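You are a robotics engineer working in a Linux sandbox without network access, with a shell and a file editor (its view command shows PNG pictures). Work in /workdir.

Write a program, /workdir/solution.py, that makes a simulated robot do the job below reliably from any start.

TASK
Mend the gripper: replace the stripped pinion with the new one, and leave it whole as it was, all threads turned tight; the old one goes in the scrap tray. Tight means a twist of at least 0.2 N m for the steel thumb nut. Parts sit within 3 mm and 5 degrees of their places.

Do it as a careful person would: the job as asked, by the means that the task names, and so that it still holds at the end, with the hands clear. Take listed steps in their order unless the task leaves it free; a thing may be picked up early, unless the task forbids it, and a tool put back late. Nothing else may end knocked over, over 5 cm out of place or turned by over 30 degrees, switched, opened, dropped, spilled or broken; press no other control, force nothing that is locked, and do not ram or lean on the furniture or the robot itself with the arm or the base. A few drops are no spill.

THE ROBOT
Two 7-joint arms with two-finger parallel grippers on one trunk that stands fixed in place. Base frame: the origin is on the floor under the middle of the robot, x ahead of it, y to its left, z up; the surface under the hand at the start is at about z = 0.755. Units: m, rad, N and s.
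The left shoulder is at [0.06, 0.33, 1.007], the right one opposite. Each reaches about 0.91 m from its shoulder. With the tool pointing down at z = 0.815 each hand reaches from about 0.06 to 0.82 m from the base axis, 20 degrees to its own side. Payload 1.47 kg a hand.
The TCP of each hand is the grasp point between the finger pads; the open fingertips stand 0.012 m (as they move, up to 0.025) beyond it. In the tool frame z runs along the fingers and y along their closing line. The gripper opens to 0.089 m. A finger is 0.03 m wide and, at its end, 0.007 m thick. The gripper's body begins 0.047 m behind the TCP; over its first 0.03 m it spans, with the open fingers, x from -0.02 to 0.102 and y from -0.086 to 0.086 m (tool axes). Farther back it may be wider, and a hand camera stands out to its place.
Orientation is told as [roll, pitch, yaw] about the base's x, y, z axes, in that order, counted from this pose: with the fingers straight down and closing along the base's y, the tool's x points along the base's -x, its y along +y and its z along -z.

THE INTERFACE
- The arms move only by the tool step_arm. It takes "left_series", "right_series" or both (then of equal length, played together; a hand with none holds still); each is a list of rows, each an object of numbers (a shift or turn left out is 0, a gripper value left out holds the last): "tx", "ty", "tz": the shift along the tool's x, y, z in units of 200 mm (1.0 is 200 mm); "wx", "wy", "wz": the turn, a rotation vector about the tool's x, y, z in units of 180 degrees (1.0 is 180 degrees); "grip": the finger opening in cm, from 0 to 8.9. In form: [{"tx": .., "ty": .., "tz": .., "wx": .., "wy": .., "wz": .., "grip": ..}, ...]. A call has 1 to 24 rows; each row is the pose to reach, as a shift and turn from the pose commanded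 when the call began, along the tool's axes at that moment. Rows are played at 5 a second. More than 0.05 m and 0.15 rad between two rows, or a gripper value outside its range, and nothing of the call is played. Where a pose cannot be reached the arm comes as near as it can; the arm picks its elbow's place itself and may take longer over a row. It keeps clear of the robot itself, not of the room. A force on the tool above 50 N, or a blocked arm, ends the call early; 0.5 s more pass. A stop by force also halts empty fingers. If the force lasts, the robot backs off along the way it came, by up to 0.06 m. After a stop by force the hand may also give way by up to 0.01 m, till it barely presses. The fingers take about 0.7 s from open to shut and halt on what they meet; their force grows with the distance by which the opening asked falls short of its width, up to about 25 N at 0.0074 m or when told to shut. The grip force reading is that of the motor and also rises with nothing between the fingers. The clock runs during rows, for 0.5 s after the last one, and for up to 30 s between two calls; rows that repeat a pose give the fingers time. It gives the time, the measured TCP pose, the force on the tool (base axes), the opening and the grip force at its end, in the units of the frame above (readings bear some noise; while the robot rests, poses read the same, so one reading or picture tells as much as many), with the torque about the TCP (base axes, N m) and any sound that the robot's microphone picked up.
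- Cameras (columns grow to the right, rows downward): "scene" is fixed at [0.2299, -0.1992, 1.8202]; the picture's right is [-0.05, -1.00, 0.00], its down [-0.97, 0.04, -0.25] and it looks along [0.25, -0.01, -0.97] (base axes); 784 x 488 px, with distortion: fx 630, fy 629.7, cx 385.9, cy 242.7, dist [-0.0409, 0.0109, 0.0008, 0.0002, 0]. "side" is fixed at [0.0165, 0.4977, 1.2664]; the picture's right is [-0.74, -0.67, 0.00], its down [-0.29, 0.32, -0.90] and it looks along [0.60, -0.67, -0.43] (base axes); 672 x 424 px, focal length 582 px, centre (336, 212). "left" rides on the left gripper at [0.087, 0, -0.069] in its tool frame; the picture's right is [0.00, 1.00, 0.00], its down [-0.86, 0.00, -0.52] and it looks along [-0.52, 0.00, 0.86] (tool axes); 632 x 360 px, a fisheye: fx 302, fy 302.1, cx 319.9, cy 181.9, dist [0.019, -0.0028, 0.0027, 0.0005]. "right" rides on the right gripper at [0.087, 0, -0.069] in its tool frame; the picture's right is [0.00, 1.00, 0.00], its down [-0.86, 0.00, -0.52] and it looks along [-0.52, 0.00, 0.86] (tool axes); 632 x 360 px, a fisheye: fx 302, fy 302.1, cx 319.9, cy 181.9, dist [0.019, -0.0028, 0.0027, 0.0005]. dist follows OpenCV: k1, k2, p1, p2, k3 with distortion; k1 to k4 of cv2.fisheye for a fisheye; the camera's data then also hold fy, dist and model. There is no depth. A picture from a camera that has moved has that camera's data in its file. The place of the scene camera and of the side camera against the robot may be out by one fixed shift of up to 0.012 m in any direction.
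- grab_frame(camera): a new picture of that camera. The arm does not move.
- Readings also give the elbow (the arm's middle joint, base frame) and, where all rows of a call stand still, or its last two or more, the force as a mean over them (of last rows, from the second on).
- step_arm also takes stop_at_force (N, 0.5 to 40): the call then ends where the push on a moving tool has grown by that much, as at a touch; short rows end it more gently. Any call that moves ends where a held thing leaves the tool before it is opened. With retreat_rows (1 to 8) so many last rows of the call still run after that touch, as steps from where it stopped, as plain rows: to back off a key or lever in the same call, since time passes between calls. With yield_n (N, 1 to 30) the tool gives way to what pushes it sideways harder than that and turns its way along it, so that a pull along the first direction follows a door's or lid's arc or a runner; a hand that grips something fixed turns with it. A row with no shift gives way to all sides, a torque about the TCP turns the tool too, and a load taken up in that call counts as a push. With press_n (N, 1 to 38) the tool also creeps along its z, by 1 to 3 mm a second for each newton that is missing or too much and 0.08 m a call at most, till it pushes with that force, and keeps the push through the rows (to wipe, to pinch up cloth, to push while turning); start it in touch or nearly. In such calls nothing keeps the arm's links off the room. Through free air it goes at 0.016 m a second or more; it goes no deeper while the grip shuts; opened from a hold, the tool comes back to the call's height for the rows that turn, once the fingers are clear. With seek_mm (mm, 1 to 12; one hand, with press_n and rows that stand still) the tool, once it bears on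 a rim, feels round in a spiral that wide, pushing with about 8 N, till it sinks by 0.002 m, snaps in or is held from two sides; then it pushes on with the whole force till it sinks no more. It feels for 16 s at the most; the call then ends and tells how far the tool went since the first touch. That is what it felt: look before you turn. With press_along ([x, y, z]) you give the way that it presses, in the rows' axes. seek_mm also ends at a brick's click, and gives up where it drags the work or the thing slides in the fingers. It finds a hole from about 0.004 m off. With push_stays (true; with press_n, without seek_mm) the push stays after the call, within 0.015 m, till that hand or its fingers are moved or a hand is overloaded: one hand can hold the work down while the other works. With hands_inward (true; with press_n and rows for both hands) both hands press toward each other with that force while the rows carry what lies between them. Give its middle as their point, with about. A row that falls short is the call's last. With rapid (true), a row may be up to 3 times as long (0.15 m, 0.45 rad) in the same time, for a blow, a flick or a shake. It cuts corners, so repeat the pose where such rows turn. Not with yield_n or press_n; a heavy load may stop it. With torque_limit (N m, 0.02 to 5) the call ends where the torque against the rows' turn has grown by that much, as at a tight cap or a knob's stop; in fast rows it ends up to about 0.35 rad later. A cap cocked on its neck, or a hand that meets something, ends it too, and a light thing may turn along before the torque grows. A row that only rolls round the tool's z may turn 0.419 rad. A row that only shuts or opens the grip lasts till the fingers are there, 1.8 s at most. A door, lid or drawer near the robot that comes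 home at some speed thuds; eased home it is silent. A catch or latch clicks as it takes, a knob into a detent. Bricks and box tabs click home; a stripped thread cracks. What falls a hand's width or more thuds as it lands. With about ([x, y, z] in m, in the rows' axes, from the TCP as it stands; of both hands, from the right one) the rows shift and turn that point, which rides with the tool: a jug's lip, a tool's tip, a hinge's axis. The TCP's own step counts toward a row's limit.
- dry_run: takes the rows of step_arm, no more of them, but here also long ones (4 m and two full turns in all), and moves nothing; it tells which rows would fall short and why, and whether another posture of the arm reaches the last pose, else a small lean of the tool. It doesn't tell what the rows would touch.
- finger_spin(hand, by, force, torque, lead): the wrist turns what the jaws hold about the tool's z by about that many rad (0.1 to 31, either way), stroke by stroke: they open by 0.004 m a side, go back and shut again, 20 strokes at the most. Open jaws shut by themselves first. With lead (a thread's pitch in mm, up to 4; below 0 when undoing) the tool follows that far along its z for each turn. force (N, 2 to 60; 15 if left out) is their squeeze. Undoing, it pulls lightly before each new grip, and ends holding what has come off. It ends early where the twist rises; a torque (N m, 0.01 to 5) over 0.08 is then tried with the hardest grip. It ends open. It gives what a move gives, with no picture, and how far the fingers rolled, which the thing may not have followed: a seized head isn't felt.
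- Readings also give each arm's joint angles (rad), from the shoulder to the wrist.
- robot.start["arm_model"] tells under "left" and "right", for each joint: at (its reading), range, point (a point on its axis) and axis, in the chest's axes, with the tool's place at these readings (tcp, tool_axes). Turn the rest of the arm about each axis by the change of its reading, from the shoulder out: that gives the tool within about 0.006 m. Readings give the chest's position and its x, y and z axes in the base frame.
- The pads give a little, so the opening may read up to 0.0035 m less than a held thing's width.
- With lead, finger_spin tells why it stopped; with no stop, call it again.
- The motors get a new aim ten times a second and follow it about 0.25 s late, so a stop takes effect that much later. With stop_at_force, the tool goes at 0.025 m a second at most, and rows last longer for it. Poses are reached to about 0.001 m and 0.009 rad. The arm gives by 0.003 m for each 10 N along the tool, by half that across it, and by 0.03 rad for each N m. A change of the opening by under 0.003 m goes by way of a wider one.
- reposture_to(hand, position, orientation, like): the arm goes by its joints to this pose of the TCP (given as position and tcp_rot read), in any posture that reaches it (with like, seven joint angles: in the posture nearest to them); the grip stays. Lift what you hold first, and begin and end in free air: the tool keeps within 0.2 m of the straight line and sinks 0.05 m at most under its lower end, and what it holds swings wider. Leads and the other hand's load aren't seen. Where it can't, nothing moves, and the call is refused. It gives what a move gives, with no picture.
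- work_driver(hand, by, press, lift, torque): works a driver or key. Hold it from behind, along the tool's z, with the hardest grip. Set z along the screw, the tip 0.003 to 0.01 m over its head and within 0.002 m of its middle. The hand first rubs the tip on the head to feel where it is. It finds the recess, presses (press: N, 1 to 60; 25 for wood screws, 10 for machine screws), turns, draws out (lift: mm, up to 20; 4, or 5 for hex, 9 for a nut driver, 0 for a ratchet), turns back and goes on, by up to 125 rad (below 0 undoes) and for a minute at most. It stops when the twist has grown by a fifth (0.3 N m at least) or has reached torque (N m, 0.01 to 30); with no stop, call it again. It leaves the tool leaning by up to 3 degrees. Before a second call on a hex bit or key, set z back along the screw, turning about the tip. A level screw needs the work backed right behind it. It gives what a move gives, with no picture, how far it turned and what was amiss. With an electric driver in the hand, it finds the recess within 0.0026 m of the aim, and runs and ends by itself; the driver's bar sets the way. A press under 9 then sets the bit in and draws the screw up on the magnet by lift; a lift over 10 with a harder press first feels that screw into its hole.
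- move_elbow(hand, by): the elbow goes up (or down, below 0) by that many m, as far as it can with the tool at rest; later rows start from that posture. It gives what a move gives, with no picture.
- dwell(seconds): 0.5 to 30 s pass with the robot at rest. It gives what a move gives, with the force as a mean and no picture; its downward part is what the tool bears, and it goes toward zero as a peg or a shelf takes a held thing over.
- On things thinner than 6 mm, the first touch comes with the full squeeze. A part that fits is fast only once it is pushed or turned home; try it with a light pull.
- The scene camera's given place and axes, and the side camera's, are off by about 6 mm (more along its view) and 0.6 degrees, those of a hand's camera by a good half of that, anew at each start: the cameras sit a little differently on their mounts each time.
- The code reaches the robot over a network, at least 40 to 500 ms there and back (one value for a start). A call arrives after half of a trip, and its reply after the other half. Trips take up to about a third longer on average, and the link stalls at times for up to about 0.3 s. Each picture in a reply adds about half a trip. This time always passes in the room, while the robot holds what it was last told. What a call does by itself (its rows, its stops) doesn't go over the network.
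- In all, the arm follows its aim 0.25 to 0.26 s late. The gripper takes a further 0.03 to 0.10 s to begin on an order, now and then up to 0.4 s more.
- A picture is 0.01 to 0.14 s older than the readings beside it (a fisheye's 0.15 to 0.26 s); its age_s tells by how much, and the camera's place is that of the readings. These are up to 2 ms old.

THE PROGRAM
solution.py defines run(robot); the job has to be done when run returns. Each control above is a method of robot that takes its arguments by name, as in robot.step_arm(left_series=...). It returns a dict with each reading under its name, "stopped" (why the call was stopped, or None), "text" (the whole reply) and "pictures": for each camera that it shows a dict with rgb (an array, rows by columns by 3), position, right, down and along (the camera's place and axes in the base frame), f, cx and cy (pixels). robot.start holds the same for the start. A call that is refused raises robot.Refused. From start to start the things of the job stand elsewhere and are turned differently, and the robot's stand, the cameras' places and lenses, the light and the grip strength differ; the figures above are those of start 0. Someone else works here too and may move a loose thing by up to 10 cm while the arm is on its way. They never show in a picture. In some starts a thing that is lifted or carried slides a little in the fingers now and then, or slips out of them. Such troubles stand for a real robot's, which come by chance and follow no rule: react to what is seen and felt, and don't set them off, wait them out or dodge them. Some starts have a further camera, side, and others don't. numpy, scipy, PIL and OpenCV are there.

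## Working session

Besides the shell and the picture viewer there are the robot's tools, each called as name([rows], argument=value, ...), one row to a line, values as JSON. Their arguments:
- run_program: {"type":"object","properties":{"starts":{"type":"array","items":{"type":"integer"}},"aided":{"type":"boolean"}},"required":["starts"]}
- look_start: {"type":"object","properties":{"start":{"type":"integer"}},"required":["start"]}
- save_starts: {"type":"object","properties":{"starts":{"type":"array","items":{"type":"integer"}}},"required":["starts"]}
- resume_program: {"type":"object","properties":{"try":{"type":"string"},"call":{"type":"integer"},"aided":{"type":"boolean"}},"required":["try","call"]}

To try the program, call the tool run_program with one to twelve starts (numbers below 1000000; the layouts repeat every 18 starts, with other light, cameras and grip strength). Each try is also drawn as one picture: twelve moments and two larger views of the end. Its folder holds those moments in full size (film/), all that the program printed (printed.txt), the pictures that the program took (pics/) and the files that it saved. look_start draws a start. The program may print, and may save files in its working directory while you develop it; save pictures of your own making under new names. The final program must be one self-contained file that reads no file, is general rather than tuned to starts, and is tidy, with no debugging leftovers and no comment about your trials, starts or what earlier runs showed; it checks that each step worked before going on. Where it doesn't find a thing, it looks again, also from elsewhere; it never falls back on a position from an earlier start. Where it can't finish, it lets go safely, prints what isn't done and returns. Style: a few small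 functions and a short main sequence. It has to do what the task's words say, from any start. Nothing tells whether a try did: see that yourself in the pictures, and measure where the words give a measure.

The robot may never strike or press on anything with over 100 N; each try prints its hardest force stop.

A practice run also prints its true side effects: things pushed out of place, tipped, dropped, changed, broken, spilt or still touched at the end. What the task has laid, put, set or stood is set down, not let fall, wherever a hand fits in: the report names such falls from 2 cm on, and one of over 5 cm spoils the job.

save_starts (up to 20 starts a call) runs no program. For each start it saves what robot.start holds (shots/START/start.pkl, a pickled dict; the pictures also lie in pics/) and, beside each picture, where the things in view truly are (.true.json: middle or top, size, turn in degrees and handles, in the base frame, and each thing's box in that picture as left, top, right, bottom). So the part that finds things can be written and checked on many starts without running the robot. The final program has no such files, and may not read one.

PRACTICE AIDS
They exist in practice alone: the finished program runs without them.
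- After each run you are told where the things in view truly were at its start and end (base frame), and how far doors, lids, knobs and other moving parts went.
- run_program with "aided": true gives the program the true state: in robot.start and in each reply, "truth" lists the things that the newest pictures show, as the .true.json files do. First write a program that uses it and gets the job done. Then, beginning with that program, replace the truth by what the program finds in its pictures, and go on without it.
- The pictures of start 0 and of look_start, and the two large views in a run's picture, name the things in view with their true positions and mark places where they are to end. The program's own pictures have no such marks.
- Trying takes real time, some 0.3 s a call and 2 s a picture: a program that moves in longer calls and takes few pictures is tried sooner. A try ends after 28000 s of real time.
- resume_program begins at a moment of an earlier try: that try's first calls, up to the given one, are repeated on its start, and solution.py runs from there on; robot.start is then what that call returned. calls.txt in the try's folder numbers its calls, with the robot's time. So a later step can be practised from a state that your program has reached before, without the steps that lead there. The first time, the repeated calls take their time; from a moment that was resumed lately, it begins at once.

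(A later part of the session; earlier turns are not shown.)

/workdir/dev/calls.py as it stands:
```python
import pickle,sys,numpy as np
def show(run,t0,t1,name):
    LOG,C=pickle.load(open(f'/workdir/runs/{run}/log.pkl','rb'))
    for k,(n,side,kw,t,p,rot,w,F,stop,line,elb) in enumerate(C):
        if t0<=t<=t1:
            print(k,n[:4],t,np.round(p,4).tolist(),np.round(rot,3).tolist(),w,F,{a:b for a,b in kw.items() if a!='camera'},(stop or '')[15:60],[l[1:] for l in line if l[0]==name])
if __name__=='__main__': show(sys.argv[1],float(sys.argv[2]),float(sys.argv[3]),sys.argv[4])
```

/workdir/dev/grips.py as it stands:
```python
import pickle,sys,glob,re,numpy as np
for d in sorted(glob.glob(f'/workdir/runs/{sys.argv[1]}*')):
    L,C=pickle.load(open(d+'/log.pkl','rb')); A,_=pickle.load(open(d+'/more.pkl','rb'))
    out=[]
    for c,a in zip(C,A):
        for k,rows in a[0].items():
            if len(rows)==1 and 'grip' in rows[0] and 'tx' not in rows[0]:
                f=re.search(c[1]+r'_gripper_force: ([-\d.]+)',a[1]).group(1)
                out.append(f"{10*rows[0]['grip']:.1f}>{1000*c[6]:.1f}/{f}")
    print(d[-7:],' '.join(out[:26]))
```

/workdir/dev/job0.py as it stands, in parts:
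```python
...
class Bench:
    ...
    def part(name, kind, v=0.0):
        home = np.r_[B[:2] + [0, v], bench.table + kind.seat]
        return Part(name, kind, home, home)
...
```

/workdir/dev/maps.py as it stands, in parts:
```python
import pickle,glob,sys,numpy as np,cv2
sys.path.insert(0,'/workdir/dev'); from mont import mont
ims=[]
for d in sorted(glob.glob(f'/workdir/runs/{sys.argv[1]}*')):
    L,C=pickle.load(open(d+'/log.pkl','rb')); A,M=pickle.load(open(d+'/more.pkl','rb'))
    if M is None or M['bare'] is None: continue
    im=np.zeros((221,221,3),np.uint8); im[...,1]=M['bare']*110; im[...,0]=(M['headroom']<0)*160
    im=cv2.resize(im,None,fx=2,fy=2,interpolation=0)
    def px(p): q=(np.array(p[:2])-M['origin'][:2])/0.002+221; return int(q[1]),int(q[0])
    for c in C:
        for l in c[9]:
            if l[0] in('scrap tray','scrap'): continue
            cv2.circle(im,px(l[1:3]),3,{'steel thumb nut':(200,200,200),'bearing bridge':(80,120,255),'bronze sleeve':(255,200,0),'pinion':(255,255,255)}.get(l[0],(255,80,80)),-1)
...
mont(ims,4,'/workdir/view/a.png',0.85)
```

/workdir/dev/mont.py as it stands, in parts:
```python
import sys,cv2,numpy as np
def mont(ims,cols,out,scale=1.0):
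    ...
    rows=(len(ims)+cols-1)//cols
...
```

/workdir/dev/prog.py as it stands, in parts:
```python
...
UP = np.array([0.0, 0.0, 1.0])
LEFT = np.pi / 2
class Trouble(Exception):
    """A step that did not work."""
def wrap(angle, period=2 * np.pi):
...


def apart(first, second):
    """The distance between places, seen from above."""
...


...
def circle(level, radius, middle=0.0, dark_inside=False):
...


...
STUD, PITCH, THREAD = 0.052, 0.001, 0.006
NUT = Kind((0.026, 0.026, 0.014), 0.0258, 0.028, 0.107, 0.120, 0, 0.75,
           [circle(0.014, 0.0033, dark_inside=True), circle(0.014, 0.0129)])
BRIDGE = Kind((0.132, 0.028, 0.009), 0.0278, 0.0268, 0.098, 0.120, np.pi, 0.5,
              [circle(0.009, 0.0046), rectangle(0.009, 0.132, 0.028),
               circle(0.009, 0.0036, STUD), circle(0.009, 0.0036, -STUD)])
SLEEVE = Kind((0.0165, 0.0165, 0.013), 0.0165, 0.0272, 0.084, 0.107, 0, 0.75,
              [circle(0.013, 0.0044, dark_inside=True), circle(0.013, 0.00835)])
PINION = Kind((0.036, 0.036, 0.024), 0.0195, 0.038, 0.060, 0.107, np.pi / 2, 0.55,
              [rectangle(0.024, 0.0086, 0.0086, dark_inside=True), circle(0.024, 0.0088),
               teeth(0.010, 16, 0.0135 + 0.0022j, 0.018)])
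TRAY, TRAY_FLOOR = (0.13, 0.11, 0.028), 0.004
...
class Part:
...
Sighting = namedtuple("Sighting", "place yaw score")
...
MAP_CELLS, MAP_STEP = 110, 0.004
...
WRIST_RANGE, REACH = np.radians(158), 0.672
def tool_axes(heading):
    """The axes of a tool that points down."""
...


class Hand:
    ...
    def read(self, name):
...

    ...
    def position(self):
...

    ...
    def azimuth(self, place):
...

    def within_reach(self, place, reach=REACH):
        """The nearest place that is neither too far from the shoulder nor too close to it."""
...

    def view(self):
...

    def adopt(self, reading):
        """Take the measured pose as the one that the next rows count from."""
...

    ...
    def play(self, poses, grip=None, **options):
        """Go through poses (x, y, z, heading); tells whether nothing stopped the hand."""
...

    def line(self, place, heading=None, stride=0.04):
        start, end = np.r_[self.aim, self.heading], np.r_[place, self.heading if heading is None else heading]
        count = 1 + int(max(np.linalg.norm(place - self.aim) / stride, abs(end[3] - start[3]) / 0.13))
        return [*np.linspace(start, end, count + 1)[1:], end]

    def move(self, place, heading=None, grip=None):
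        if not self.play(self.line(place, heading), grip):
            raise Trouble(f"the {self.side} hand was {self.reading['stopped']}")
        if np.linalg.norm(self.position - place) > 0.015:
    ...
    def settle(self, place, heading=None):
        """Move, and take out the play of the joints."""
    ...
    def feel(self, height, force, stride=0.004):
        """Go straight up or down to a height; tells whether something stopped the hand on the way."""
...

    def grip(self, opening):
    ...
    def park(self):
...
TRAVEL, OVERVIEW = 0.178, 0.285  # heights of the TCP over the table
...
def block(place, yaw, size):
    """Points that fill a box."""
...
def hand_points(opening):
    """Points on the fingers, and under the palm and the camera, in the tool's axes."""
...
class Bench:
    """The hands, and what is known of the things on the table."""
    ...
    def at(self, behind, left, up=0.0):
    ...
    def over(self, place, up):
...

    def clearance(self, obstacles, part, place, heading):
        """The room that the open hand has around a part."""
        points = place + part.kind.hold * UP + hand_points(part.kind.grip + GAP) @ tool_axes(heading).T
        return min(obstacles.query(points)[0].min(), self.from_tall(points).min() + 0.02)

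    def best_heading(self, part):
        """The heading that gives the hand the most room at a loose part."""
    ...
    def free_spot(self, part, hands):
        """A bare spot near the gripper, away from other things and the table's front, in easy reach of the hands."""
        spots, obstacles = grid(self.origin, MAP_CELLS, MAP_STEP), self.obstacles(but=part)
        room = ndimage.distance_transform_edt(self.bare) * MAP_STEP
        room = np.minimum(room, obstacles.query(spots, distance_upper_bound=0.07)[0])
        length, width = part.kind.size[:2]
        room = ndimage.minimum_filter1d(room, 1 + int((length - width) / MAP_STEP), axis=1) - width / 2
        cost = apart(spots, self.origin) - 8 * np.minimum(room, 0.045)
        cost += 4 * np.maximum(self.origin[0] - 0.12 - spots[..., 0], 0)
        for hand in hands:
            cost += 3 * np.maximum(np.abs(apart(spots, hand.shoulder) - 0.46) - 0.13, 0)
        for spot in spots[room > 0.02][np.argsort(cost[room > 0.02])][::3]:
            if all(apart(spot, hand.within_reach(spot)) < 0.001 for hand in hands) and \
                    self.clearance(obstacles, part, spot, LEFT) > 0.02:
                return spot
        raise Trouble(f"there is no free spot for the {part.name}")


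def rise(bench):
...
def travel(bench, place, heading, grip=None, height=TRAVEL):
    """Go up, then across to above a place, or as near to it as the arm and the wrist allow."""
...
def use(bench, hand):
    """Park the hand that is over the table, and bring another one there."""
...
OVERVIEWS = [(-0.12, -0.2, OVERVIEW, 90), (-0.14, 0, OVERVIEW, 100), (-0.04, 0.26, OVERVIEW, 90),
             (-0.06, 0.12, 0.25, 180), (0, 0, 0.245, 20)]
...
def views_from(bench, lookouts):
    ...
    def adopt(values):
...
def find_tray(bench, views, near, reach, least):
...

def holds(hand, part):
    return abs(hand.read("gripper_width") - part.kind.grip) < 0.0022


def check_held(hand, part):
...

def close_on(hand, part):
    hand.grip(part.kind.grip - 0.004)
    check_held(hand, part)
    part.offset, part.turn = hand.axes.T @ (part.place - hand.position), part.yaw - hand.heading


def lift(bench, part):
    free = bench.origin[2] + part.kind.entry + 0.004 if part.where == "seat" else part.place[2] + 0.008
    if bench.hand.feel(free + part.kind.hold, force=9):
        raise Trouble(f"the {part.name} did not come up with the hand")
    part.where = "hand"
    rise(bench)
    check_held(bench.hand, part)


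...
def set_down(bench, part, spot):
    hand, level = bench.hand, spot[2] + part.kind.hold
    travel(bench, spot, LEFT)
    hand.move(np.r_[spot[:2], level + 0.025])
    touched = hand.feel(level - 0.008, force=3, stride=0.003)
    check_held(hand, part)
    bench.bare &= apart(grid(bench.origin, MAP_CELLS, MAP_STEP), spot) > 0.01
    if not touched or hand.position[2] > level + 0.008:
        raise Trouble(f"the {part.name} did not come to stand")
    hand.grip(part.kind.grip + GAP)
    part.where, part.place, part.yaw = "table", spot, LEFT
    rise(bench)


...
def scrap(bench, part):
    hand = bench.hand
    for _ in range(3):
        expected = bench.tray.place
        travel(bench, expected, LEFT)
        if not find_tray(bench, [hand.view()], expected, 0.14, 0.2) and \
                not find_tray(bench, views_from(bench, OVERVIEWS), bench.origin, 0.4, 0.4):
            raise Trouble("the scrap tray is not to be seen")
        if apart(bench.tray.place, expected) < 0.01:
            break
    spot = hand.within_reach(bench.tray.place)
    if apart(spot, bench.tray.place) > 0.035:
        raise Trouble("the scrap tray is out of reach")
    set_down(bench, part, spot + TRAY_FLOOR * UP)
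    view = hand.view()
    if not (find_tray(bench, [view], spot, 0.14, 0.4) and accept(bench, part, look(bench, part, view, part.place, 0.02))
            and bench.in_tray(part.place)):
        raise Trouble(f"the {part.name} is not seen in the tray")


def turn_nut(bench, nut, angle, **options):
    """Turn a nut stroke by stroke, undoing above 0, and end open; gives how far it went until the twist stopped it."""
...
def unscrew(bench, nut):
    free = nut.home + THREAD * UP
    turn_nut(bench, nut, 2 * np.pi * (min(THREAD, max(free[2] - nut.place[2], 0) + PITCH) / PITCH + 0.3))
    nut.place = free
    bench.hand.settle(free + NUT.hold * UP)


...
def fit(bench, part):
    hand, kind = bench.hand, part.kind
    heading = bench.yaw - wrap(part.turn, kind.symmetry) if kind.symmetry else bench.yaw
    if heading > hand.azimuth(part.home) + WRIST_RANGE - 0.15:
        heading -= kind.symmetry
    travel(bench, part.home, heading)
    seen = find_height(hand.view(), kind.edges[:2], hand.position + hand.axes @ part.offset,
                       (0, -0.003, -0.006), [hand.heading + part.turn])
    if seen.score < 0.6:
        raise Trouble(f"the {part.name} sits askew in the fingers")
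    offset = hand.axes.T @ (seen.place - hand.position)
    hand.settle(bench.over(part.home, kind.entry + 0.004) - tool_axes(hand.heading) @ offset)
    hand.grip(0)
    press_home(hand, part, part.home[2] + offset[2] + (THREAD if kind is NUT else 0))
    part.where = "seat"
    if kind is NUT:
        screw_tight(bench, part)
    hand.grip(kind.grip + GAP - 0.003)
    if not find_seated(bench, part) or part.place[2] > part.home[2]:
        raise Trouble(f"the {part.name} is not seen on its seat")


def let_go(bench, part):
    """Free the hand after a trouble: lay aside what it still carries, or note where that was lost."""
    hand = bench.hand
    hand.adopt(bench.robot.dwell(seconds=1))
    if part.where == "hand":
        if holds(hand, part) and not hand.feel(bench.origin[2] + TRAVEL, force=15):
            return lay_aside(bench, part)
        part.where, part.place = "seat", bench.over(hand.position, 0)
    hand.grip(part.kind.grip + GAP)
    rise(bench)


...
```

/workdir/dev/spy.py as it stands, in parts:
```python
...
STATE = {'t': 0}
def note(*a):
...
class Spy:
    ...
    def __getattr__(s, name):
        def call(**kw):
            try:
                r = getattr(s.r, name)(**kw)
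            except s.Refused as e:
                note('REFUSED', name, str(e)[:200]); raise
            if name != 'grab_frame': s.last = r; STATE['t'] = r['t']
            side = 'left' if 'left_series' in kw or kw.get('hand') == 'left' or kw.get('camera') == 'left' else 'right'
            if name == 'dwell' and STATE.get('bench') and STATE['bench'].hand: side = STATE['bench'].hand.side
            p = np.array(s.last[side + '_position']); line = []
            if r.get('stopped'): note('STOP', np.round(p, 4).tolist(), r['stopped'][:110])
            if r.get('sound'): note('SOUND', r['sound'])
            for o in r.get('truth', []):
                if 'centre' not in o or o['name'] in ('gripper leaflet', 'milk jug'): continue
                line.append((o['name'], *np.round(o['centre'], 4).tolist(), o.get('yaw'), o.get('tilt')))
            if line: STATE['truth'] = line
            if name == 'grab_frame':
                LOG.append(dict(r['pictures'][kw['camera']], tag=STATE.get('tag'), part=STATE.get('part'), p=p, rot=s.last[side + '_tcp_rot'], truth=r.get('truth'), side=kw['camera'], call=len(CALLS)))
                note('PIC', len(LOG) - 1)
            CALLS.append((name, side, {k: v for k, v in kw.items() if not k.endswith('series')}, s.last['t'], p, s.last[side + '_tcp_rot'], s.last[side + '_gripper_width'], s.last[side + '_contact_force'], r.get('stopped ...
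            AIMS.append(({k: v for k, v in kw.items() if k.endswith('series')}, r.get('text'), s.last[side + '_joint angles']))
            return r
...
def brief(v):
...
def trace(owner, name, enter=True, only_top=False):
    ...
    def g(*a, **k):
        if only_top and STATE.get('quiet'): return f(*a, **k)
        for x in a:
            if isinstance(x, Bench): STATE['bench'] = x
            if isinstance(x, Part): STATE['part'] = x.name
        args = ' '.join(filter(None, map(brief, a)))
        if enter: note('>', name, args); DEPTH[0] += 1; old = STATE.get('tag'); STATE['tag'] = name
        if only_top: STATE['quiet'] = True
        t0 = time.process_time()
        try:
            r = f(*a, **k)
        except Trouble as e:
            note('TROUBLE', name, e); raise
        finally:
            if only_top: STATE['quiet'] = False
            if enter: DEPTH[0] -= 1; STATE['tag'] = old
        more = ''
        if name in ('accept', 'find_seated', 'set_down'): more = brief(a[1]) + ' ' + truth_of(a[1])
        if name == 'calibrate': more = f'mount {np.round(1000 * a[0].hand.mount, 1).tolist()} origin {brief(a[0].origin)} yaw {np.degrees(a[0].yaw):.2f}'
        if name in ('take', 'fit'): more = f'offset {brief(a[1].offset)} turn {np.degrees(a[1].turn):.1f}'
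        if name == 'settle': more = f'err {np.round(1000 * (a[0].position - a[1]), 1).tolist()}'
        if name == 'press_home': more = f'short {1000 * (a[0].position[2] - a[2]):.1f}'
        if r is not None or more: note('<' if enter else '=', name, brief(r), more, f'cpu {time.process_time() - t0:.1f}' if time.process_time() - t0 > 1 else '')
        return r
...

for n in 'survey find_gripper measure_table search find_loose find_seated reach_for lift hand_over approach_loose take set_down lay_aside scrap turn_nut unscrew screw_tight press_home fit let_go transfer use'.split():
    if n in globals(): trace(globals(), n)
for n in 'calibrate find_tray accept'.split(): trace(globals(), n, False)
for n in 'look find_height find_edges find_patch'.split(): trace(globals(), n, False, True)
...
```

View /workdir/view/a.png

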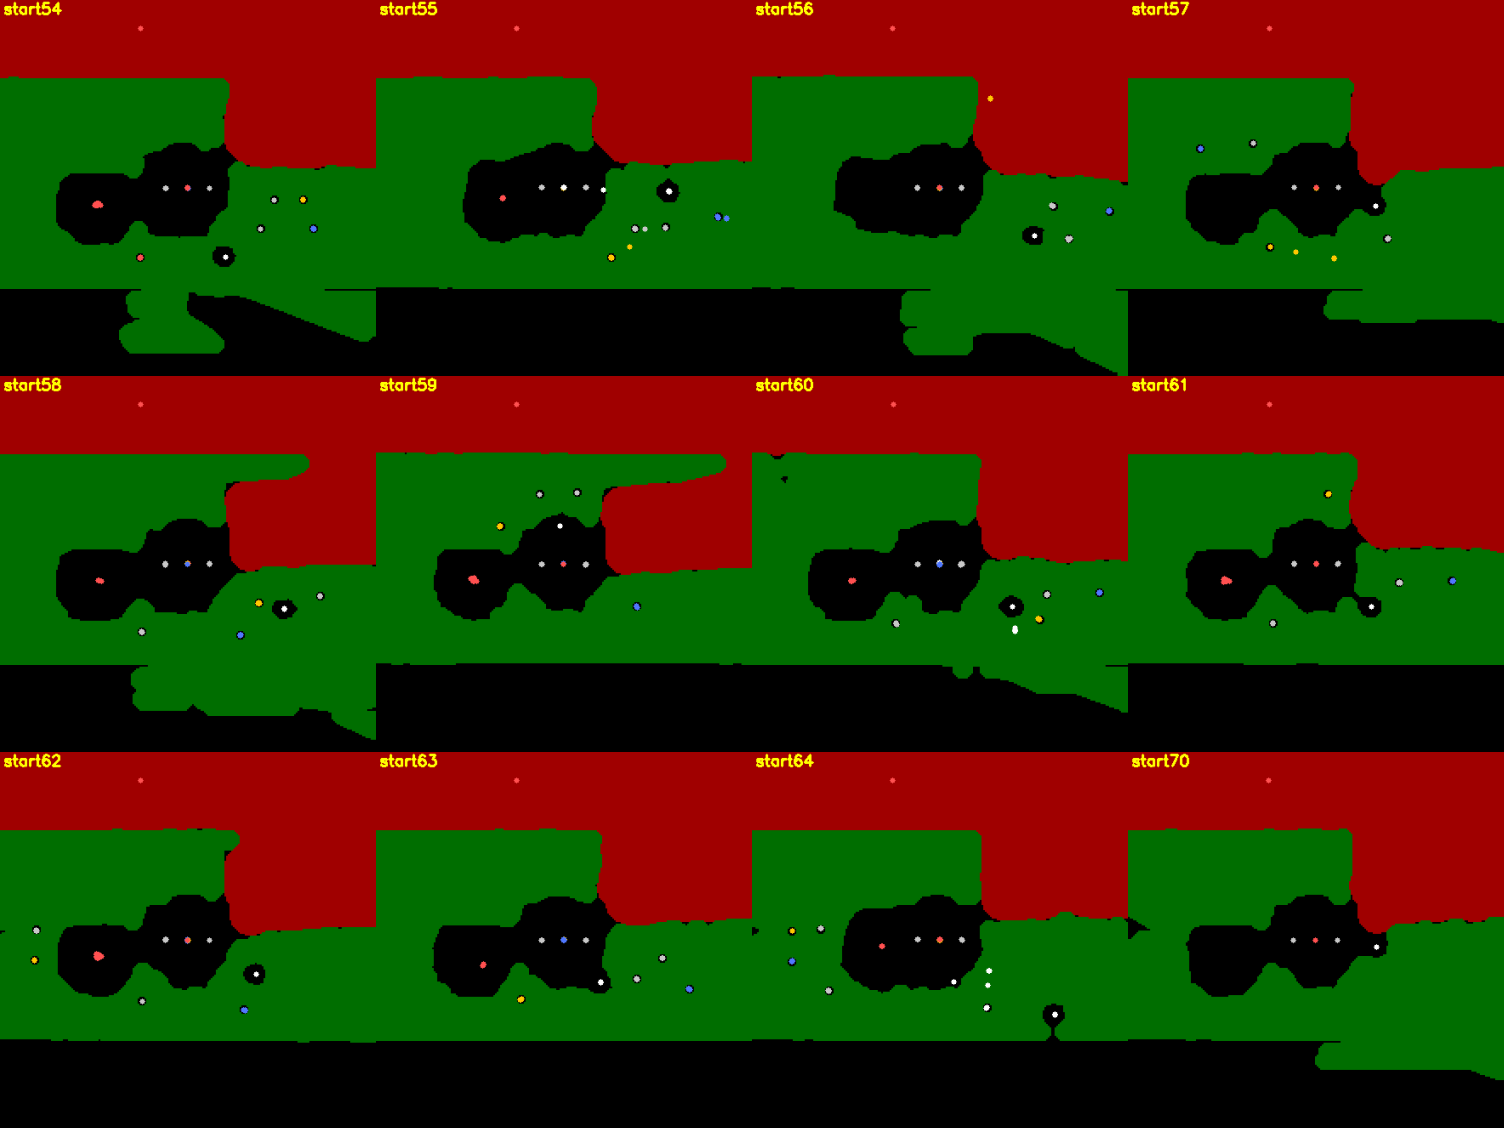

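```bash
cd /workdir; python dev/calls.py 017_start44 512 528 "steel thumb nut" | cut -c1-260; echo;  python dev/calls.py 025_start70 203 215 "steel thumb nut" | cut -c1-260; python - <<'EOF'
import pickle
L,C=pickle.load(open('/workdir/runs/017_start44/log.pkl','rb'))
print(C[316][9]); print(C[317][9])
EOF
```

```text
311 step 513.5 [0.4471, -0.1386, 0.7839] [0.0, 0.0, -1.573] 0.039 [-0.2, 0.0, 0.4] {'stop_at_force': 5}  [(0.449, 0.13, 0.762, -83.0, 0), (0.448, -0.139, 0.762, -18.0, 0)]
312 step 514.6 [0.4461, -0.1418, 0.7829] [0.0, 0.0, -1.573] 0.039 [-0.1, 0.5, 0.2] {}  [(0.449, 0.13, 0.762, -83.0, 0), (0.448, -0.139, 0.762, -18.0, 0)]
313 step 515.8 [0.4471, -0.1399, 0.7829] [0.0, 0.0, -1.571] 0.039 [0.2, 0.2, -0.7] {}  [(0.449, 0.13, 0.762, -83.0, 0), (0.448, -0.139, 0.762, -18.0, 0)]
314 step 516.9 [0.4478, -0.1393, 0.783] [0.0, 0.0, -1.573] 0.039 [0.7, -0.1, -0.1] {}  [(0.449, 0.13, 0.762, -83.0, 0), (0.448, -0.139, 0.762, -18.0, 0)]
315 step 518.3 [0.4477, -0.1394, 0.783] [0.0, 0.0, -1.573] 0.0254 [-0.6, 0.8, -0.2] {}  [(0.449, 0.13, 0.762, -83.0, 0), (0.448, -0.139, 0.762, -18.0, 1)]
316 step 519.8 [0.4481, -0.1395, 0.7917] [0.0, -0.002, -1.573] 0.0254 [0.1, 0.4, 0.1] {'stop_at_force': 10}  [(0.449, 0.13, 0.762, -83.0, 0), (0.448, -0.139, 0.771, -18.0, 1)]
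317 step 521.6 [0.4471, -0.1388, 0.9316] [0.0, -0.002, -1.573] 0.0 [0.1, 0.0, -0.3] {}  [(0.449, 0.13, 0.762, -83.0, 0), (0.186, -0.136, 0.058, -43.0, 56)]
318 step 522.5 [0.4473, -0.1388, 0.9309] [0.0, 0.0, -1.573] 0.0 [0.0, -0.7, -0.2] {} 1 (left hand): the held thing left the tool;  [(0.449, 0.13, 0.762, -83.0, 0), (0.182, -0.123, 0.053, -104.0, 0)]
319 grab 522.5 [0.4473, -0.1388, 0.9309] [0.0, 0.0, -1.573] 0.0 [0.0, -0.7, -0.2] {}  [(0.449, 0.13, 0.762, -83.0, 0), (0.182, -0.123, 0.053, -104.0, 0)]

77 step 204.1 [0.5207, 0.0821, 0.8954] [0.005, -0.005, -2.828] 0.0333 [-0.1, -1.0, -0.1] {}  [(0.52, 0.082, 0.875, 23.0, 0), (0.52, -0.022, 0.869, -90.0, 0)]
78 step 205.5 [0.5206, 0.0821, 0.8954] [0.005, -0.005, -2.828] 0.0261 [-0.5, -0.1, 0.6] {}  [(0.52, 0.082, 0.875, 23.0, 0), (0.52, -0.022, 0.869, -90.0, 0)]
79 grab 205.5 [0.5206, 0.0821, 0.8954] [0.005, -0.005, -2.828] 0.0261 [-0.5, -0.1, 0.6] {}  [(0.52, 0.082, 0.875, 23.0, 0), (0.52, -0.022, 0.869, -90.0, 0)]
80 step 208.1 [0.5206, 0.0824, 0.9073] [0.005, -0.005, -2.828] 0.0261 [-0.8, 0.0, 0.5] {'stop_at_force': 9}  [(0.52, 0.082, 0.887, 23.0, 0), (0.52, -0.022, 0.869, -90.0, 0)]
81 step 209.5 [0.5201, 0.0837, 0.9317] [0.005, -0.005, -2.828] 0.0261 [0.0, 0.0, -0.2] {}  [(0.52, 0.083, 0.911, 23.0, 0), (0.52, -0.022, 0.869, -90.0, 0)]
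82 step 212.4 [0.5881, 0.1442, 0.9309] [0.0, 0.0, -2.035] 0.0219 [0.4, 0.0, 0.2] {} 8 (left hand): the held thing left the tool;  [(0.267, 0.535, 0.764, -14.0, 86), (0.52, -0.022, 0.869, -90.0, 0)]
83 dwel 214.5 [0.5871, 0.1425, 0.9305] [0.0, -0.002, -2.038] 0.0219 [0.1, -0.7, -0.4] {'seconds': 1}  [(-0.34, 0.763, 0.013, -20.0, 90), (0.52, -0.022, 0.869, -90.0, 0)]
[('pinion', 0.62, 0.03, 0.827, 90.0, 0), ('bearing bridge', 0.62, 0.031, 0.857, -90.0, 0), ('steel thumb nut', 0.449, 0.13, 0.762, -83.0, 0), ('steel thumb nut', 0.448, -0.139, 0.771, -18.0, 1), ('stripped pinion', 0.577, 0.24, 0.771, -90.0, 0), ('scrap tray', 0.58, 0.24, 0.769, -90.0, 0)]
[('pinion', 0.62, 0.03, 0.827, 90.0, 0), ('bearing bridge', 0.62, 0.031, 0.857, -90.0, 0), ('steel thumb nut', 0.449, 0.13, 0.762, -83.0, 0), ('steel thumb nut', 0.186, -0.136, 0.058, -43.0, 56), ('stripped pinion', 0.577, 0.24, 0.771, -90.0, 0), ('scrap tray', 0.58, 0.24, 0.769, -90.0, 0)]
```

```bash
cd /workdir
cat > dev/t4.py <<'EOF'

def run(robot):
    bench = Bench(robot)
    truth = {o['name']: o for o in robot.start['truth']}
    p = np.array(truth['pinion']['centre']); b = np.array(truth['bearing bridge']['centre'])
    bench.origin = bench.over(b, 0)
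    bench.hands.sort(key=lambda h: apart(h.shoulder, p))
    bench.hands[1].park(); use(bench, bench.hands[0]); hand = bench.hand
    travel(bench, p, LEFT, 0.033)
    goal = bench.over(p, PINION.hold)
    def show(tag):
        r = hand.reading
        print(tag, r['t'], r[hand.side + '_gripper_width'], r[hand.side + '_gripper_force'], np.round(hand.position[2], 4), [(o['centre'], o.get('tilt')) for o in r['truth'] if o['name'] == 'pinion'], r['stopped'])
    hand.settle(goal)
    for short in (0.001, 0.0015, 0.002, 0.0025):
        hand.grip(0.033); hand.grip(PINION.grip - short); show(f'close {short}')
        hand.play(hand.line(goal + 0.012 * UP)); show('  lifted')
        hand.adopt(robot.dwell(seconds=3)); show('  dwell')
        hand.play(hand.line(goal)); hand.settle(goal)
    for short in (0.002, 0.0012):
        hand.grip(0.033); hand.grip(0); show('shut'); w = hand.read('gripper_width')
        hand.play(hand.line(goal + 0.006 * UP)); show('  lifted')
        hand.grip(float(w - short)); show(f'  relaxed {short}')
        hand.adopt(robot.dwell(seconds=2)); show('  dwell')
        hand.play(hand.line(goal)); hand.settle(goal)
    hand.grip(0.033)
    for short in (0.0005, 0.001, 0.0015, 0.002):
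        hand.grip(PINION.grip - short); show(f'step {short}')
    hand.grip(0.033); rise(bench)
EOF
cat dev/prog.py dev/t4.py > solution.py
```

```text
(no output)
```

run_program(starts=[54,58], aided=true)

```text
start 54: the program ran to its end; ended at 100 s after 57 calls; force stops 0; side effects: none; picture: runs/026_start54/film.png
truly, at the start (base frame, m): pinion middle [0.458, -0.209, 0.767], turned 110.0 degrees; bearing bridge middle [0.62, -0.12, 0.857], turned -90.0 degrees; steel thumb nut middle [0.62, -0.068, 0.869], turned -90.0 degrees; steel thumb nut middle [0.62, -0.172, 0.869], turned -90.0 degrees; stripped pinion middle [0.62, -0.12, 0.827], turned -90.0 degrees; scrap top [0.58, 0.09, 0.759], turned -90.0 degrees; scrap tray middle [0.58, 0.09, 0.769], turned -90.0 degrees
truly, at the end (base frame, m): pinion middle [0.458, -0.209, 0.767], turned 106.0 degrees; bronze sleeve middle [0.62, -0.12, 0.845], turned -90.0 degrees; bearing bridge middle [0.62, -0.12, 0.857], turned -90.0 degrees; steel thumb nut middle [0.62, -0.068, 0.869], turned -90.0 degrees; steel thumb nut middle [0.62, -0.172, 0.869], turned -90.0 degrees; stripped pinion middle [0.62, -0.12, 0.827], turned -90.0 degrees; scrap top [0.58, 0.09, 0.759], turned -90.0 degrees; scrap tray middle [0.58, 0.09, 0.769], turned -90.0 degrees; gripper leaflet middle [0.766, -0.435, 0.888], turned -93.0 degrees
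close 0.001 13.8 0.0195 0.5 0.7931 [([0.458, -0.209, 0.767], 0)] None
  lifted 15.1 0.0195 0.4 0.8052 [([0.458, -0.209, 0.779], 0)] None
  dwell 19.1 0.0195 0.8 0.8051 [([0.458, -0.209, 0.779], 0)] None
close 0.0015 24.6 0.0191 1.8 0.7934 [([0.457, -0.209, 0.767], 0)] None
  lifted 26.0 0.0191 1.8 0.8052 [([0.458, -0.208, 0.779], 0)] None
  dwell 29.9 0.0191 1.0 0.8051 [([0.458, -0.208, 0.779], 0)] None
close 0.002 35.5 0.0189 7.3 0.7928 [([0.458, -0.21, 0.767], 0)] None
  lifted 36.8 0.0189 3.8 0.8047 [([0.457, -0.21, 0.779], 0)] None
  dwell 40.8 0.0189 3.9 0.8046 [([0.457, -0.21, 0.779], 0)] None
close 0.0025 50.6 0.0187 4.2 0.7933 [([0.457, -0.209, 0.767], 0)] None
  lifted 52.0 0.0187 4.1 0.8055 [([0.459, -0.207, 0.779], 0)] None
  dwell 56.0 0.0187 4.3 0.8055 [([0.459, -0.207, 0.779], 0)] None
shut 62.9 0.0189 19.9 0.793 [([0.459, -0.209, 0.767], 0)] None
  lifted 64.2 0.0189 19.7 0.799 [([0.458, -0.21, 0.773], 0)] None
  relaxed 0.002 65.9 0.0189 4.9 0.7991 [([0.458, -0.21, 0.773], 0)] None
  dwell 68.9 0.0189 4.5 0.7991 [([0.458, -0.21, 0.773], 0)] None
shut 80.0 0.0189 20.1 0.793 [([0.458, -0.208, 0.767], 0)] None
  lifted 81.4 0.0189 19.6 0.799 [([0.458, -0.209, 0.773], 0)] None
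  relaxed 0.0012 83.0 0.0189 3.0 0.799 [([0.458, -0.209, 0.773], 0)] None
  dwell 86.0 0.0189 2.6 0.799 [([0.458, -0.209, 0.773], 0)] None
step 0.0005 92.1 0.0189 0.0 0.7934 [([0.458, -0.209, 0.767], 0)] None
step 0.001 93.4 0.0189 0.6 0.7934 [([0.458, -0.209, 0.767], 0)] None
step 0.0015 94.5 0.0189 0.1 0.7934 [([0.458, -0.209, 0.767], 0)] None
step 0.002 96.4 0.0189 3.3 0.7934 [([0.458, -0.209, 0.767], 0)] None

start 58: the program ran to its end; ended at 76 s after 54 calls; force stops 0; side effects: none; picture: runs/026_start58/film.png
truly, at the start (base frame, m): pinion middle [0.464, -0.298, 0.767], turned 81.0 degrees; bearing bridge middle [0.57, -0.07, 0.857], turned -90.0 degrees; steel thumb nut middle [0.57, -0.018, 0.869], turned -90.0 degrees; steel thumb nut middle [0.57, -0.122, 0.869], turned -90.0 degrees; stripped pinion middle [0.57, -0.07, 0.827], turned -90.0 degrees; scrap top [0.53, 0.14, 0.759], turned -90.0 degrees; gripper leaflet middle [0.66, -0.377, 0.888], turned -90.0 degrees; scrap tray middle [0.53, 0.14, 0.769], turned -90.0 degrees
truly, at the end (base frame, m): pinion middle [0.463, -0.299, 0.767], turned 75.0 degrees; bearing bridge middle [0.57, -0.07, 0.857], turned -90.0 degrees; steel thumb nut middle [0.57, -0.018, 0.869], turned -90.0 degrees; steel thumb nut middle [0.57, -0.122, 0.869], turned -90.0 degrees; stripped pinion middle [0.57, -0.07, 0.827], turned -90.0 degrees; scrap top [0.53, 0.14, 0.759], turned -90.0 degrees; gripper leaflet middle [0.66, -0.377, 0.888], turned -90.0 degrees
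close 0.001 14.6 0.0191 1.0 0.7922 [([0.465, -0.298, 0.767], 0)] None
  lifted 15.6 0.0191 1.0 0.8052 [([0.466, -0.298, 0.78], 0)] None
  dwell 19.2 0.0191 0.9 0.8052 [([0.466, -0.298, 0.78], 0)] None
close 0.0015 23.2 0.0195 2.4 0.7933 [([0.464, -0.298, 0.767], 0)] None
  lifted 24.2 0.0195 2.4 0.8045 [([0.464, -0.298, 0.779], 0)] None
  dwell 27.9 0.0195 2.7 0.8045 [([0.464, -0.298, 0.778], 0)] None
close 0.002 31.8 0.0192 11.0 0.7935 [([0.464, -0.298, 0.767], 0)] None
  lifted 32.8 0.0192 5.8 0.805 [([0.464, -0.298, 0.778], 0)] None
  dwell 36.5 0.0192 5.6 0.8049 [([0.464, -0.298, 0.778], 0)] None
close 0.0025 41.5 0.019 5.8 0.7925 [([0.464, -0.298, 0.767], 0)] None
  lifted 42.5 0.019 5.8 0.8052 [([0.464, -0.298, 0.78], 0)] None
  dwell 46.1 0.019 5.2 0.8051 [([0.464, -0.298, 0.779], 0)] None
shut 50.3 0.0187 28.4 0.7933 [([0.464, -0.298, 0.767], 0)] None
  lifted 51.3 0.0187 27.7 0.7988 [([0.464, -0.298, 0.772], 0)] None
  relaxed 0.002 52.6 0.0187 7.3 0.7987 [([0.464, -0.298, 0.772], 0)] None
  dwell 55.2 0.0187 7.2 0.7987 [([0.464, -0.298, 0.772], 0)] None
shut 59.6 0.0189 28.1 0.7933 [([0.465, -0.298, 0.767], 0)] None
  lifted 60.6 0.0189 27.8 0.7992 [([0.464, -0.298, 0.773], 0)] None
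  relaxed 0.0012 61.9 0.0189 3.5 0.7991 [([0.464, -0.299, 0.767], 0)] None
  dwell 64.5 0.0189 3.6 0.7991 [([0.464, -0.299, 0.767], 0)] None
step 0.0005 70.5 0.0186 0.5 0.7914 [([0.463, -0.299, 0.767], 0)] None
step 0.001 71.3 0.0186 0.3 0.7914 [([0.463, -0.299, 0.767], 0)] None
step 0.0015 72.1 0.0186 0.7 0.7914 [([0.463, -0.299, 0.767], 0)] None
step 0.002 73.6 0.0186 5.1 0.7914 [([0.463, -0.299, 0.767], 0)] None
```

```bash
cd /workdir; python - <<'EOF'
s=open('dev/prog.py').read()
def rep(a,b,n=1):
    global s
    assert s.count(a)==n,(s.count(a),a)
    s=s.replace(a,b)
rep('''    def line(self, place, heading=None, stride=0.04):
        start, end = np.r_[self.aim, self.heading], np.r_[place, self.heading if heading is None else heading]
        count = 1 + int(max(np.linalg.norm(place - self.aim) / stride, abs(end[3] - start[3]) / 0.13))
        return [*np.linspace(start, end, count + 1)[1:], end]

    def move(self, place, heading=None, grip=None):
        if not self.play(self.line(place, heading), grip):
''','''    def line(self, place, heading=None, stride=0.04, via=()):
        poses = [np.r_[self.aim, self.heading]]
        for end in (*via, np.r_[place, self.heading if heading is None else heading]):
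            change = end - poses[-1]
            count = 1 + int(max(np.linalg.norm(change[:3]) / stride, abs(change[3]) / 0.13))
            poses.extend(np.linspace(poses[-1], end, count + 1)[1:])
        return [*poses[1:], end]

    def move(self, place, heading=None, grip=None, via=()):
        if not self.play(self.line(place, heading, via=via), grip):
''')
rep('''        cost = apart(spots, self.origin) - 8 * np.minimum(room, 0.045)''','''        cost = apart(spots, self.origin) - 8 * np.minimum(room, 0.032)''')
rep('''    def clearance(self, obstacles''','''    def lowest(self, points, poses):
        """For each pose (x, y, z, heading), the least height at which points that ride with the tool pass over all."""
        def cells(places):
            index = np.rint((places - self.origin)[:, :2] / MAP_STEP).astype(int)
            return tuple(np.clip(index + MAP_CELLS, 0, 2 * MAP_CELLS).T)

        obstacles, tops = self.obstacles().data, np.full(self.bare.shape, self.origin[2] + TRAY[2])
        np.maximum.at(tops, cells(obstacles), obstacles[:, 2])
        tops = ndimage.maximum_filter(tops, 7) + 0.008
        return np.array([(tops[cells(pose[:3] + points @ tool_axes(pose[3]).T)] + points[:, 2]).max() for pose in poses])

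    def clearance(self, obstacles''')
rep('''def holds(hand, part):
    return abs(hand.read("gripper_width") - part.kind.grip) < 0.0022
''','''def holds(hand, part):
    return abs(hand.read("gripper_width") - part.kind.grip) < 0.0022 and hand.read("gripper_force") > 1
''')
rep('''def close_on(hand, part):
    hand.grip(part.kind.grip - 0.004)
    check_held(hand, part)
''','''def close_on(hand, part):
    """Grip a part firmly to set it straight, then only as hard as it takes to carry it."""
    hand.grip(0)
    hand.grip(max(hand.read("gripper_width") - 0.0013, 0))
    check_held(hand, part)
''')
rep('''    free = bench.origin[2] + part.kind.entry + 0.004 if part.where == "seat" else part.place[2] + 0.008
    if bench.hand.feel(free + part.kind.hold, force=9):
        raise Trouble(f"the {part.name} did not come up with the hand")
    part.where = "hand"
    rise(bench)
    check_held(bench.hand, part)
''','''    """Draw a seated part up to the tip of its shaft or stud."""
    if part.where == "seat" and bench.hand.feel(bench.origin[2] + part.kind.entry + part.kind.hold - 0.002, force=9):
        raise Trouble(f"the {part.name} did not come up with the hand")
    check_held(bench.hand, part)
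    part.where = "hand"


def carry(bench, part, place, heading, down_to=None):
    """Raise the held part, turn it and take it straight to above a place, low over the things on the way."""
    hand = bench.hand
    points = np.vstack([hand_points(part.kind.grip), block(part.offset, -part.turn, (*part.kind.size[:2], 0))])
    start, turned, end = np.r_[hand.aim, hand.heading], np.r_[hand.aim, heading], np.r_[place, heading]
    way = np.linspace(turned, end, 4 + 3 * int(apart(turned, end) / 0.033))
    way[:, 2] = ndimage.maximum_filter1d(bench.lowest(points, way), 7)
    way[:, 2] = np.minimum(np.maximum.accumulate(way[:, 2]), np.maximum.accumulate(way[::-1, 2])[::-1])
    start[2] = way[0, 2] = max(way[0, 2], bench.lowest(points, np.linspace(start, turned, 12)).max())
    hand.move(np.r_[place[:2], down_to or way[-1, 2]], heading, via=[start, *way[::3]])
    check_held(hand, part)
''')
rep('''    travel(bench, spot, LEFT)
    hand.move(np.r_[spot[:2], level + 0.025])
''','''    carry(bench, part, spot, LEFT, down_to=level + 0.015)
''')
rep('''        travel(bench, expected, LEFT)
        if not find_tray(bench, [hand.view()], expected, 0.14, 0.2) and \\
                not find_tray(bench, views_from(bench, OVERVIEWS), bench.origin, 0.4, 0.4):
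''','''        carry(bench, part, hand.within_reach(expected), LEFT)
        if not find_tray(bench, [hand.view()], expected, 0.14, 0.15) and \\
                not find_tray(bench, views_from(bench, OVERVIEWS), bench.origin, 0.4, 0.4):
''')
rep('''find_tray(bench, [view], spot, 0.14, 0.4) and''','''find_tray(bench, [view], spot, 0.14, 0.15) and''')
rep('''    bench.hand.settle(free + NUT.hold * UP)
''','''    bench.hand.settle(free + NUT.hold * UP, bench.yaw)
''')
rep('''    hand = bench.hand
    turns = turn_nut(''','''    hand = bench.hand
    hand.grip(NUT.grip + 0.008)
    hand.settle(nut.home + (THREAD + NUT.hold) * UP)
    turns = turn_nut(''')
rep('''    heading = bench.yaw - wrap(part.turn, kind.symmetry) if kind.symmetry else bench.yaw
    if heading > hand.azimuth(part.home) + WRIST_RANGE - 0.15:
        heading -= kind.symmetry
    travel(bench, part.home, heading)
''','''    heading = bench.yaw - wrap(part.turn, kind.symmetry) if kind.symmetry else bench.yaw
    if heading > hand.azimuth(part.home) + WRIST_RANGE - 0.15:
        heading -= kind.symmetry
    carry(bench, part, part.home, heading)
''')
rep('''        if holds(hand, part) and not hand.feel(bench.origin[2] + TRAVEL, force=15):
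            return''','''        if holds(hand, part):
            return''')
open('dev/prog.py','w').write(s)
s=open('dev/spy.py').read()
rep("lift hand_over","lift carry hand_over")
rep("            if r.get('sound'): note('SOUND', r['sound'])\n","            if 'heard:' in r.get('text', ''): note('HEARD', r['text'].split('heard:')[1].split('\\n')[0])\n")
rep("for n in 'calibrate find_tray accept'.split(): trace(globals(), n, False)","for n in 'find_tray accept close_on'.split(): trace(globals(), n, False)\ntrace(globals(), 'calibrate', False, True)")
rep("        if name == 'settle':","        if name in ('close_on', 'carry', 'lift'): h = STATE['bench'].hand; more = f\"w {h.read('gripper_width')} F {h.read('gripper_force')} at {brief(h.position)}\"\n        if name == 'settle':")
open('dev/spy.py','w').write(s)
EOF
cat > dev/t5.py <<'EOF'
import sys,pickle,numpy as np
sys.path.insert(0,'/workdir/dev')
import prog as P
from prog import *
class R: pass
r=R(); r.start=pickle.load(open('/workdir/shots/0/start.pkl','rb'))
b=Bench(r); M=pickle.load(open('/workdir/runs/025_start58/more.pkl','rb'))[1]
b.origin,b.yaw,b.bare,b.headroom,b.tray=M['origin'],M['yaw'],M['bare'],M['headroom'],Sighting(*M['tray'])
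b.hand=b.hands[1]
for kind,side in((NUT,STUD),(BRIDGE,0),(SLEEVE,0)):
    p=Part('x',kind,b.at(0,side,kind.seat),b.at(0,side,kind.seat),LEFT,'hand',np.array([0,0,kind.hold]),0.0)
    h=b.hand; h.aim=b.at(0,side,kind.entry+kind.hold-0.002); h.heading=LEFT
    spot=b.free_spot(p,[h])
    def move(place,heading=None,grip=None,via=()):
        for q in h.line(place,heading,via=via): print('   ',np.round((q[:3]-b.origin-[0,0,kind.hold])*1000),round(np.degrees(q[3])))
        h.aim=place;h.heading=heading
    h.move=move; P.check_held=lambda *a:0
    print(kind.size,np.round(spot-b.origin,3)); carry(b,p,spot,LEFT,down_to=spot[2]+kind.hold+0.015)
    print('back'); h.aim=spot+kind.hold*UP; h.heading=2.2; carry(b,p,p.home,LEFT)
    p.where='table';p.place=spot;b.parts.append(p)
EOF
python dev/t5.py | tr '\n' ' ' | sed 's/  */ /g; s/(0/\n(0/g; s/back/\nback/g'
```

```text
(0.026, 0.026, 0.014) [-0.144 -0.172 0. ] [ -0. 52. 130.] 90 [ -0. 52. 130.] 90 [-16. 27. 130.] 90 [-32. 2. 130.] 90 [-48. -23. 130.] 90 [-64. -48. 127.] 90 [-72. -60. 105.] 90 [-80. -72. 83.] 90 [-96. -97. 80.] 90 [-104. -110. 58.] 90 [-112. -122. 36.] 90 [-128. -147. 36.] 90 [-144. -172. 36.] 90 [-144. -172. 15.] 90 [-144. -172. 15.] 90 
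back [-144. -172. 36.] 126 [-144. -172. 36.] 119 [-144. -172. 36.] 112 [-144. -172. 36.] 104 [-144. -172. 36.] 97 [-144. -172. 36.] 90 [-128. -147. 36.] 90 [-112. -122. 36.] 90 [-104. -110. 58.] 90 [-96. -97. 80.] 90 [-80. -72. 83.] 90 [-72. -60. 105.] 90 [-64. -48. 127.] 90 [-48. -23. 130.] 90 [-32. 2. 130.] 90 [-16. 27. 130.] 90 [ -0. 52. 130.] 90 [ -0. 52. 130.] 90 [ -0. 52. 130.] 90 
(0.132, 0.028, 0.009) [-0.12 -0.396 0. ] [ 0. 0. 130.] 90 [ 0. 0. 130.] 90 [ -9. -30. 130.] 90 [-18. -61. 130.] 90 [-28. -91. 130.] 90 [ -37. -122. 130.] 90 [ -46. -152. 130.] 90 [ -49. -162. 105.] 90 [ -52. -173. 81.] 90 [ -55. -183. 56.] 90 [ -65. -213. 36.] 90 [ -74. -244. 36.] 90 [ -83. -274. 36.] 90 [ -92. -305. 36.] 90 [-102. -335. 36.] 90 [-111. -366. 36.] 90 [-120. -396. 36.] 90 [-120. -396. 15.] 90 [-120. -396. 15.] 90 
back [-120. -396. 36.] 126 [-120. -396. 36.] 119 [-120. -396. 36.] 112 [-120. -396. 36.] 104 [-120. -396. 36.] 97 [-120. -396. 36.] 90 [-111. -366. 36.] 90 [-102. -335. 36.] 90 [ -92. -305. 36.] 90 [ -83. -274. 36.] 90 [ -74. -244. 36.] 90 [ -65. -213. 36.] 90 [ -55. -183. 56.] 90 [ -52. -173. 81.] 90 [ -49. -162. 105.] 90 [ -46. -152. 130.] 90 [ -37. -122. 130.] 90 [-28. -91. 130.] 90 [-18. -61. 130.] 90 [ -9. -30. 130.] 90 [ 0. 0. 130.] 90 [ 0. 0. 130.] 90 [ 0. 0. 130.] 90 
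(0.0165, 0.0165, 0.013) [-0.12 -0.292 0. ] [ 0. 0. 130.] 90 [ 0. 0. 130.] 90 [-12. -29. 130.] 90 [-24. -58. 130.] 90 [-36. -88. 130.] 90 [ -48. -117. 127.] 90 [ -54. -131. 92.] 90 [ -60. -146. 56.] 90 [ -72. -175. 36.] 90 [ -84. -204. 36.] 90 [ -96. -234. 36.] 90 [-108. -263. 36.] 90 [-120. -292. 36.] 90 [-120. -292. 15.] 90 [-120. -292. 15.] 90 
back [-120. -292. 36.] 126 [-120. -292. 36.] 119 [-120. -292. 36.] 112 [-120. -292. 36.] 104 [-120. -292. 36.] 97 [-120. -292. 36.] 90 [-108. -263. 36.] 90 [ -96. -234. 36.] 90 [ -84. -204. 36.] 90 [ -72. -175. 36.] 90 [ -60. -146. 56.] 90 [ -54. -131. 92.] 90 [ -48. -117. 127.] 90 [-36. -88. 130.] 90 [-24. -58. 130.] 90 [-12. -29. 130.] 90 [ 0. 0. 130.] 90 [ 0. 0. 130.] 90 [ 0. 0. 130.] 90 
```

```bash
cd /workdir; sed -i 's/cost = apart(spots, self.origin) - 8 \* np.minimum(room, 0.032)/cost = 2 * apart(spots, part.home) - 12 * np.minimum(room, 0.03)/' dev/prog.py; cat > dev/t6.py <<'EOF'
import sys,pickle,glob,numpy as np,cv2
sys.path.insert(0,'/workdir/dev')
import prog as P
from prog import *
from mont import mont
class R: pass
ims=[]
for d in sorted(glob.glob('/workdir/runs/025*')):
    r=R(); r.start=pickle.load(open('/workdir/shots/0/start.pkl','rb'))
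    b=Bench(r); M=pickle.load(open(d+'/more.pkl','rb'))[1]; L,C=pickle.load(open(d+'/log.pkl','rb'))
    b.origin,b.yaw,b.bare,b.headroom,b.tray=M['origin'],M['yaw'],M['bare'],M['headroom'],Sighting(*M['tray'])
    lab,n=ndimage.label(~b.bare); sz=np.bincount(lab.ravel()); b.bare=b.bare|(sz[lab]<45)
    b.hands.sort(key=lambda h:apart(h.shoulder,b.origin)); h=b.hand=b.hands[0]
    pin=next(l for c in C for l in c[9] if l[0]=='pinion')
    b.parts.append(Part('p',PINION,b.origin,b.over(np.array(pin[1:4]),0),0,'table'))
    im=np.zeros((221,221,3),np.uint8); im[...,1]=b.bare*110; im[...,0]=(b.headroom<0)*160
    im=cv2.resize(im,None,fx=2,fy=2,interpolation=0)
    def px(p): q=(np.array(p[:2])-b.origin[:2])/0.002+221; return int(q[1]),int(q[0])
    for q in b.obstacles().data[::7]: cv2.circle(im,px(q),1,(90,90,90),-1)
    for kind,side,col in((NUT,STUD,(255,255,255)),(NUT,-STUD,(255,255,255)),(BRIDGE,0,(80,120,255)),(SLEEVE,0,(255,200,0))):
        p=Part('x',kind,b.at(0,side,kind.seat),b.at(0,side,kind.seat),LEFT,'hand',np.array([0,0,kind.hold]),0.0)
        spot=b.free_spot(p,[h]); p.where='table';p.place=spot;b.parts.append(p)
        cv2.line(im,px(p.home),px(spot),col,1)
        for q in block(spot,LEFT,kind.size): cv2.circle(im,px(q),1,col,-1)
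    im=np.ascontiguousarray(im[::-1,::-1]); cv2.putText(im,d.split('_')[-1]+' '+h.side,(4,16),0,0.6,(255,255,0),2)
    cv2.putText(im,' '.join(f'{np.degrees(b.best_heading(p)):.0f}' for p in b.parts),(4,36),0,0.6,(255,255,0),2); ims.append(im)
mont(ims,4,'/workdir/view/a.png',0.85)
EOF
python dev/t6.py
```

```text
(no output)
```

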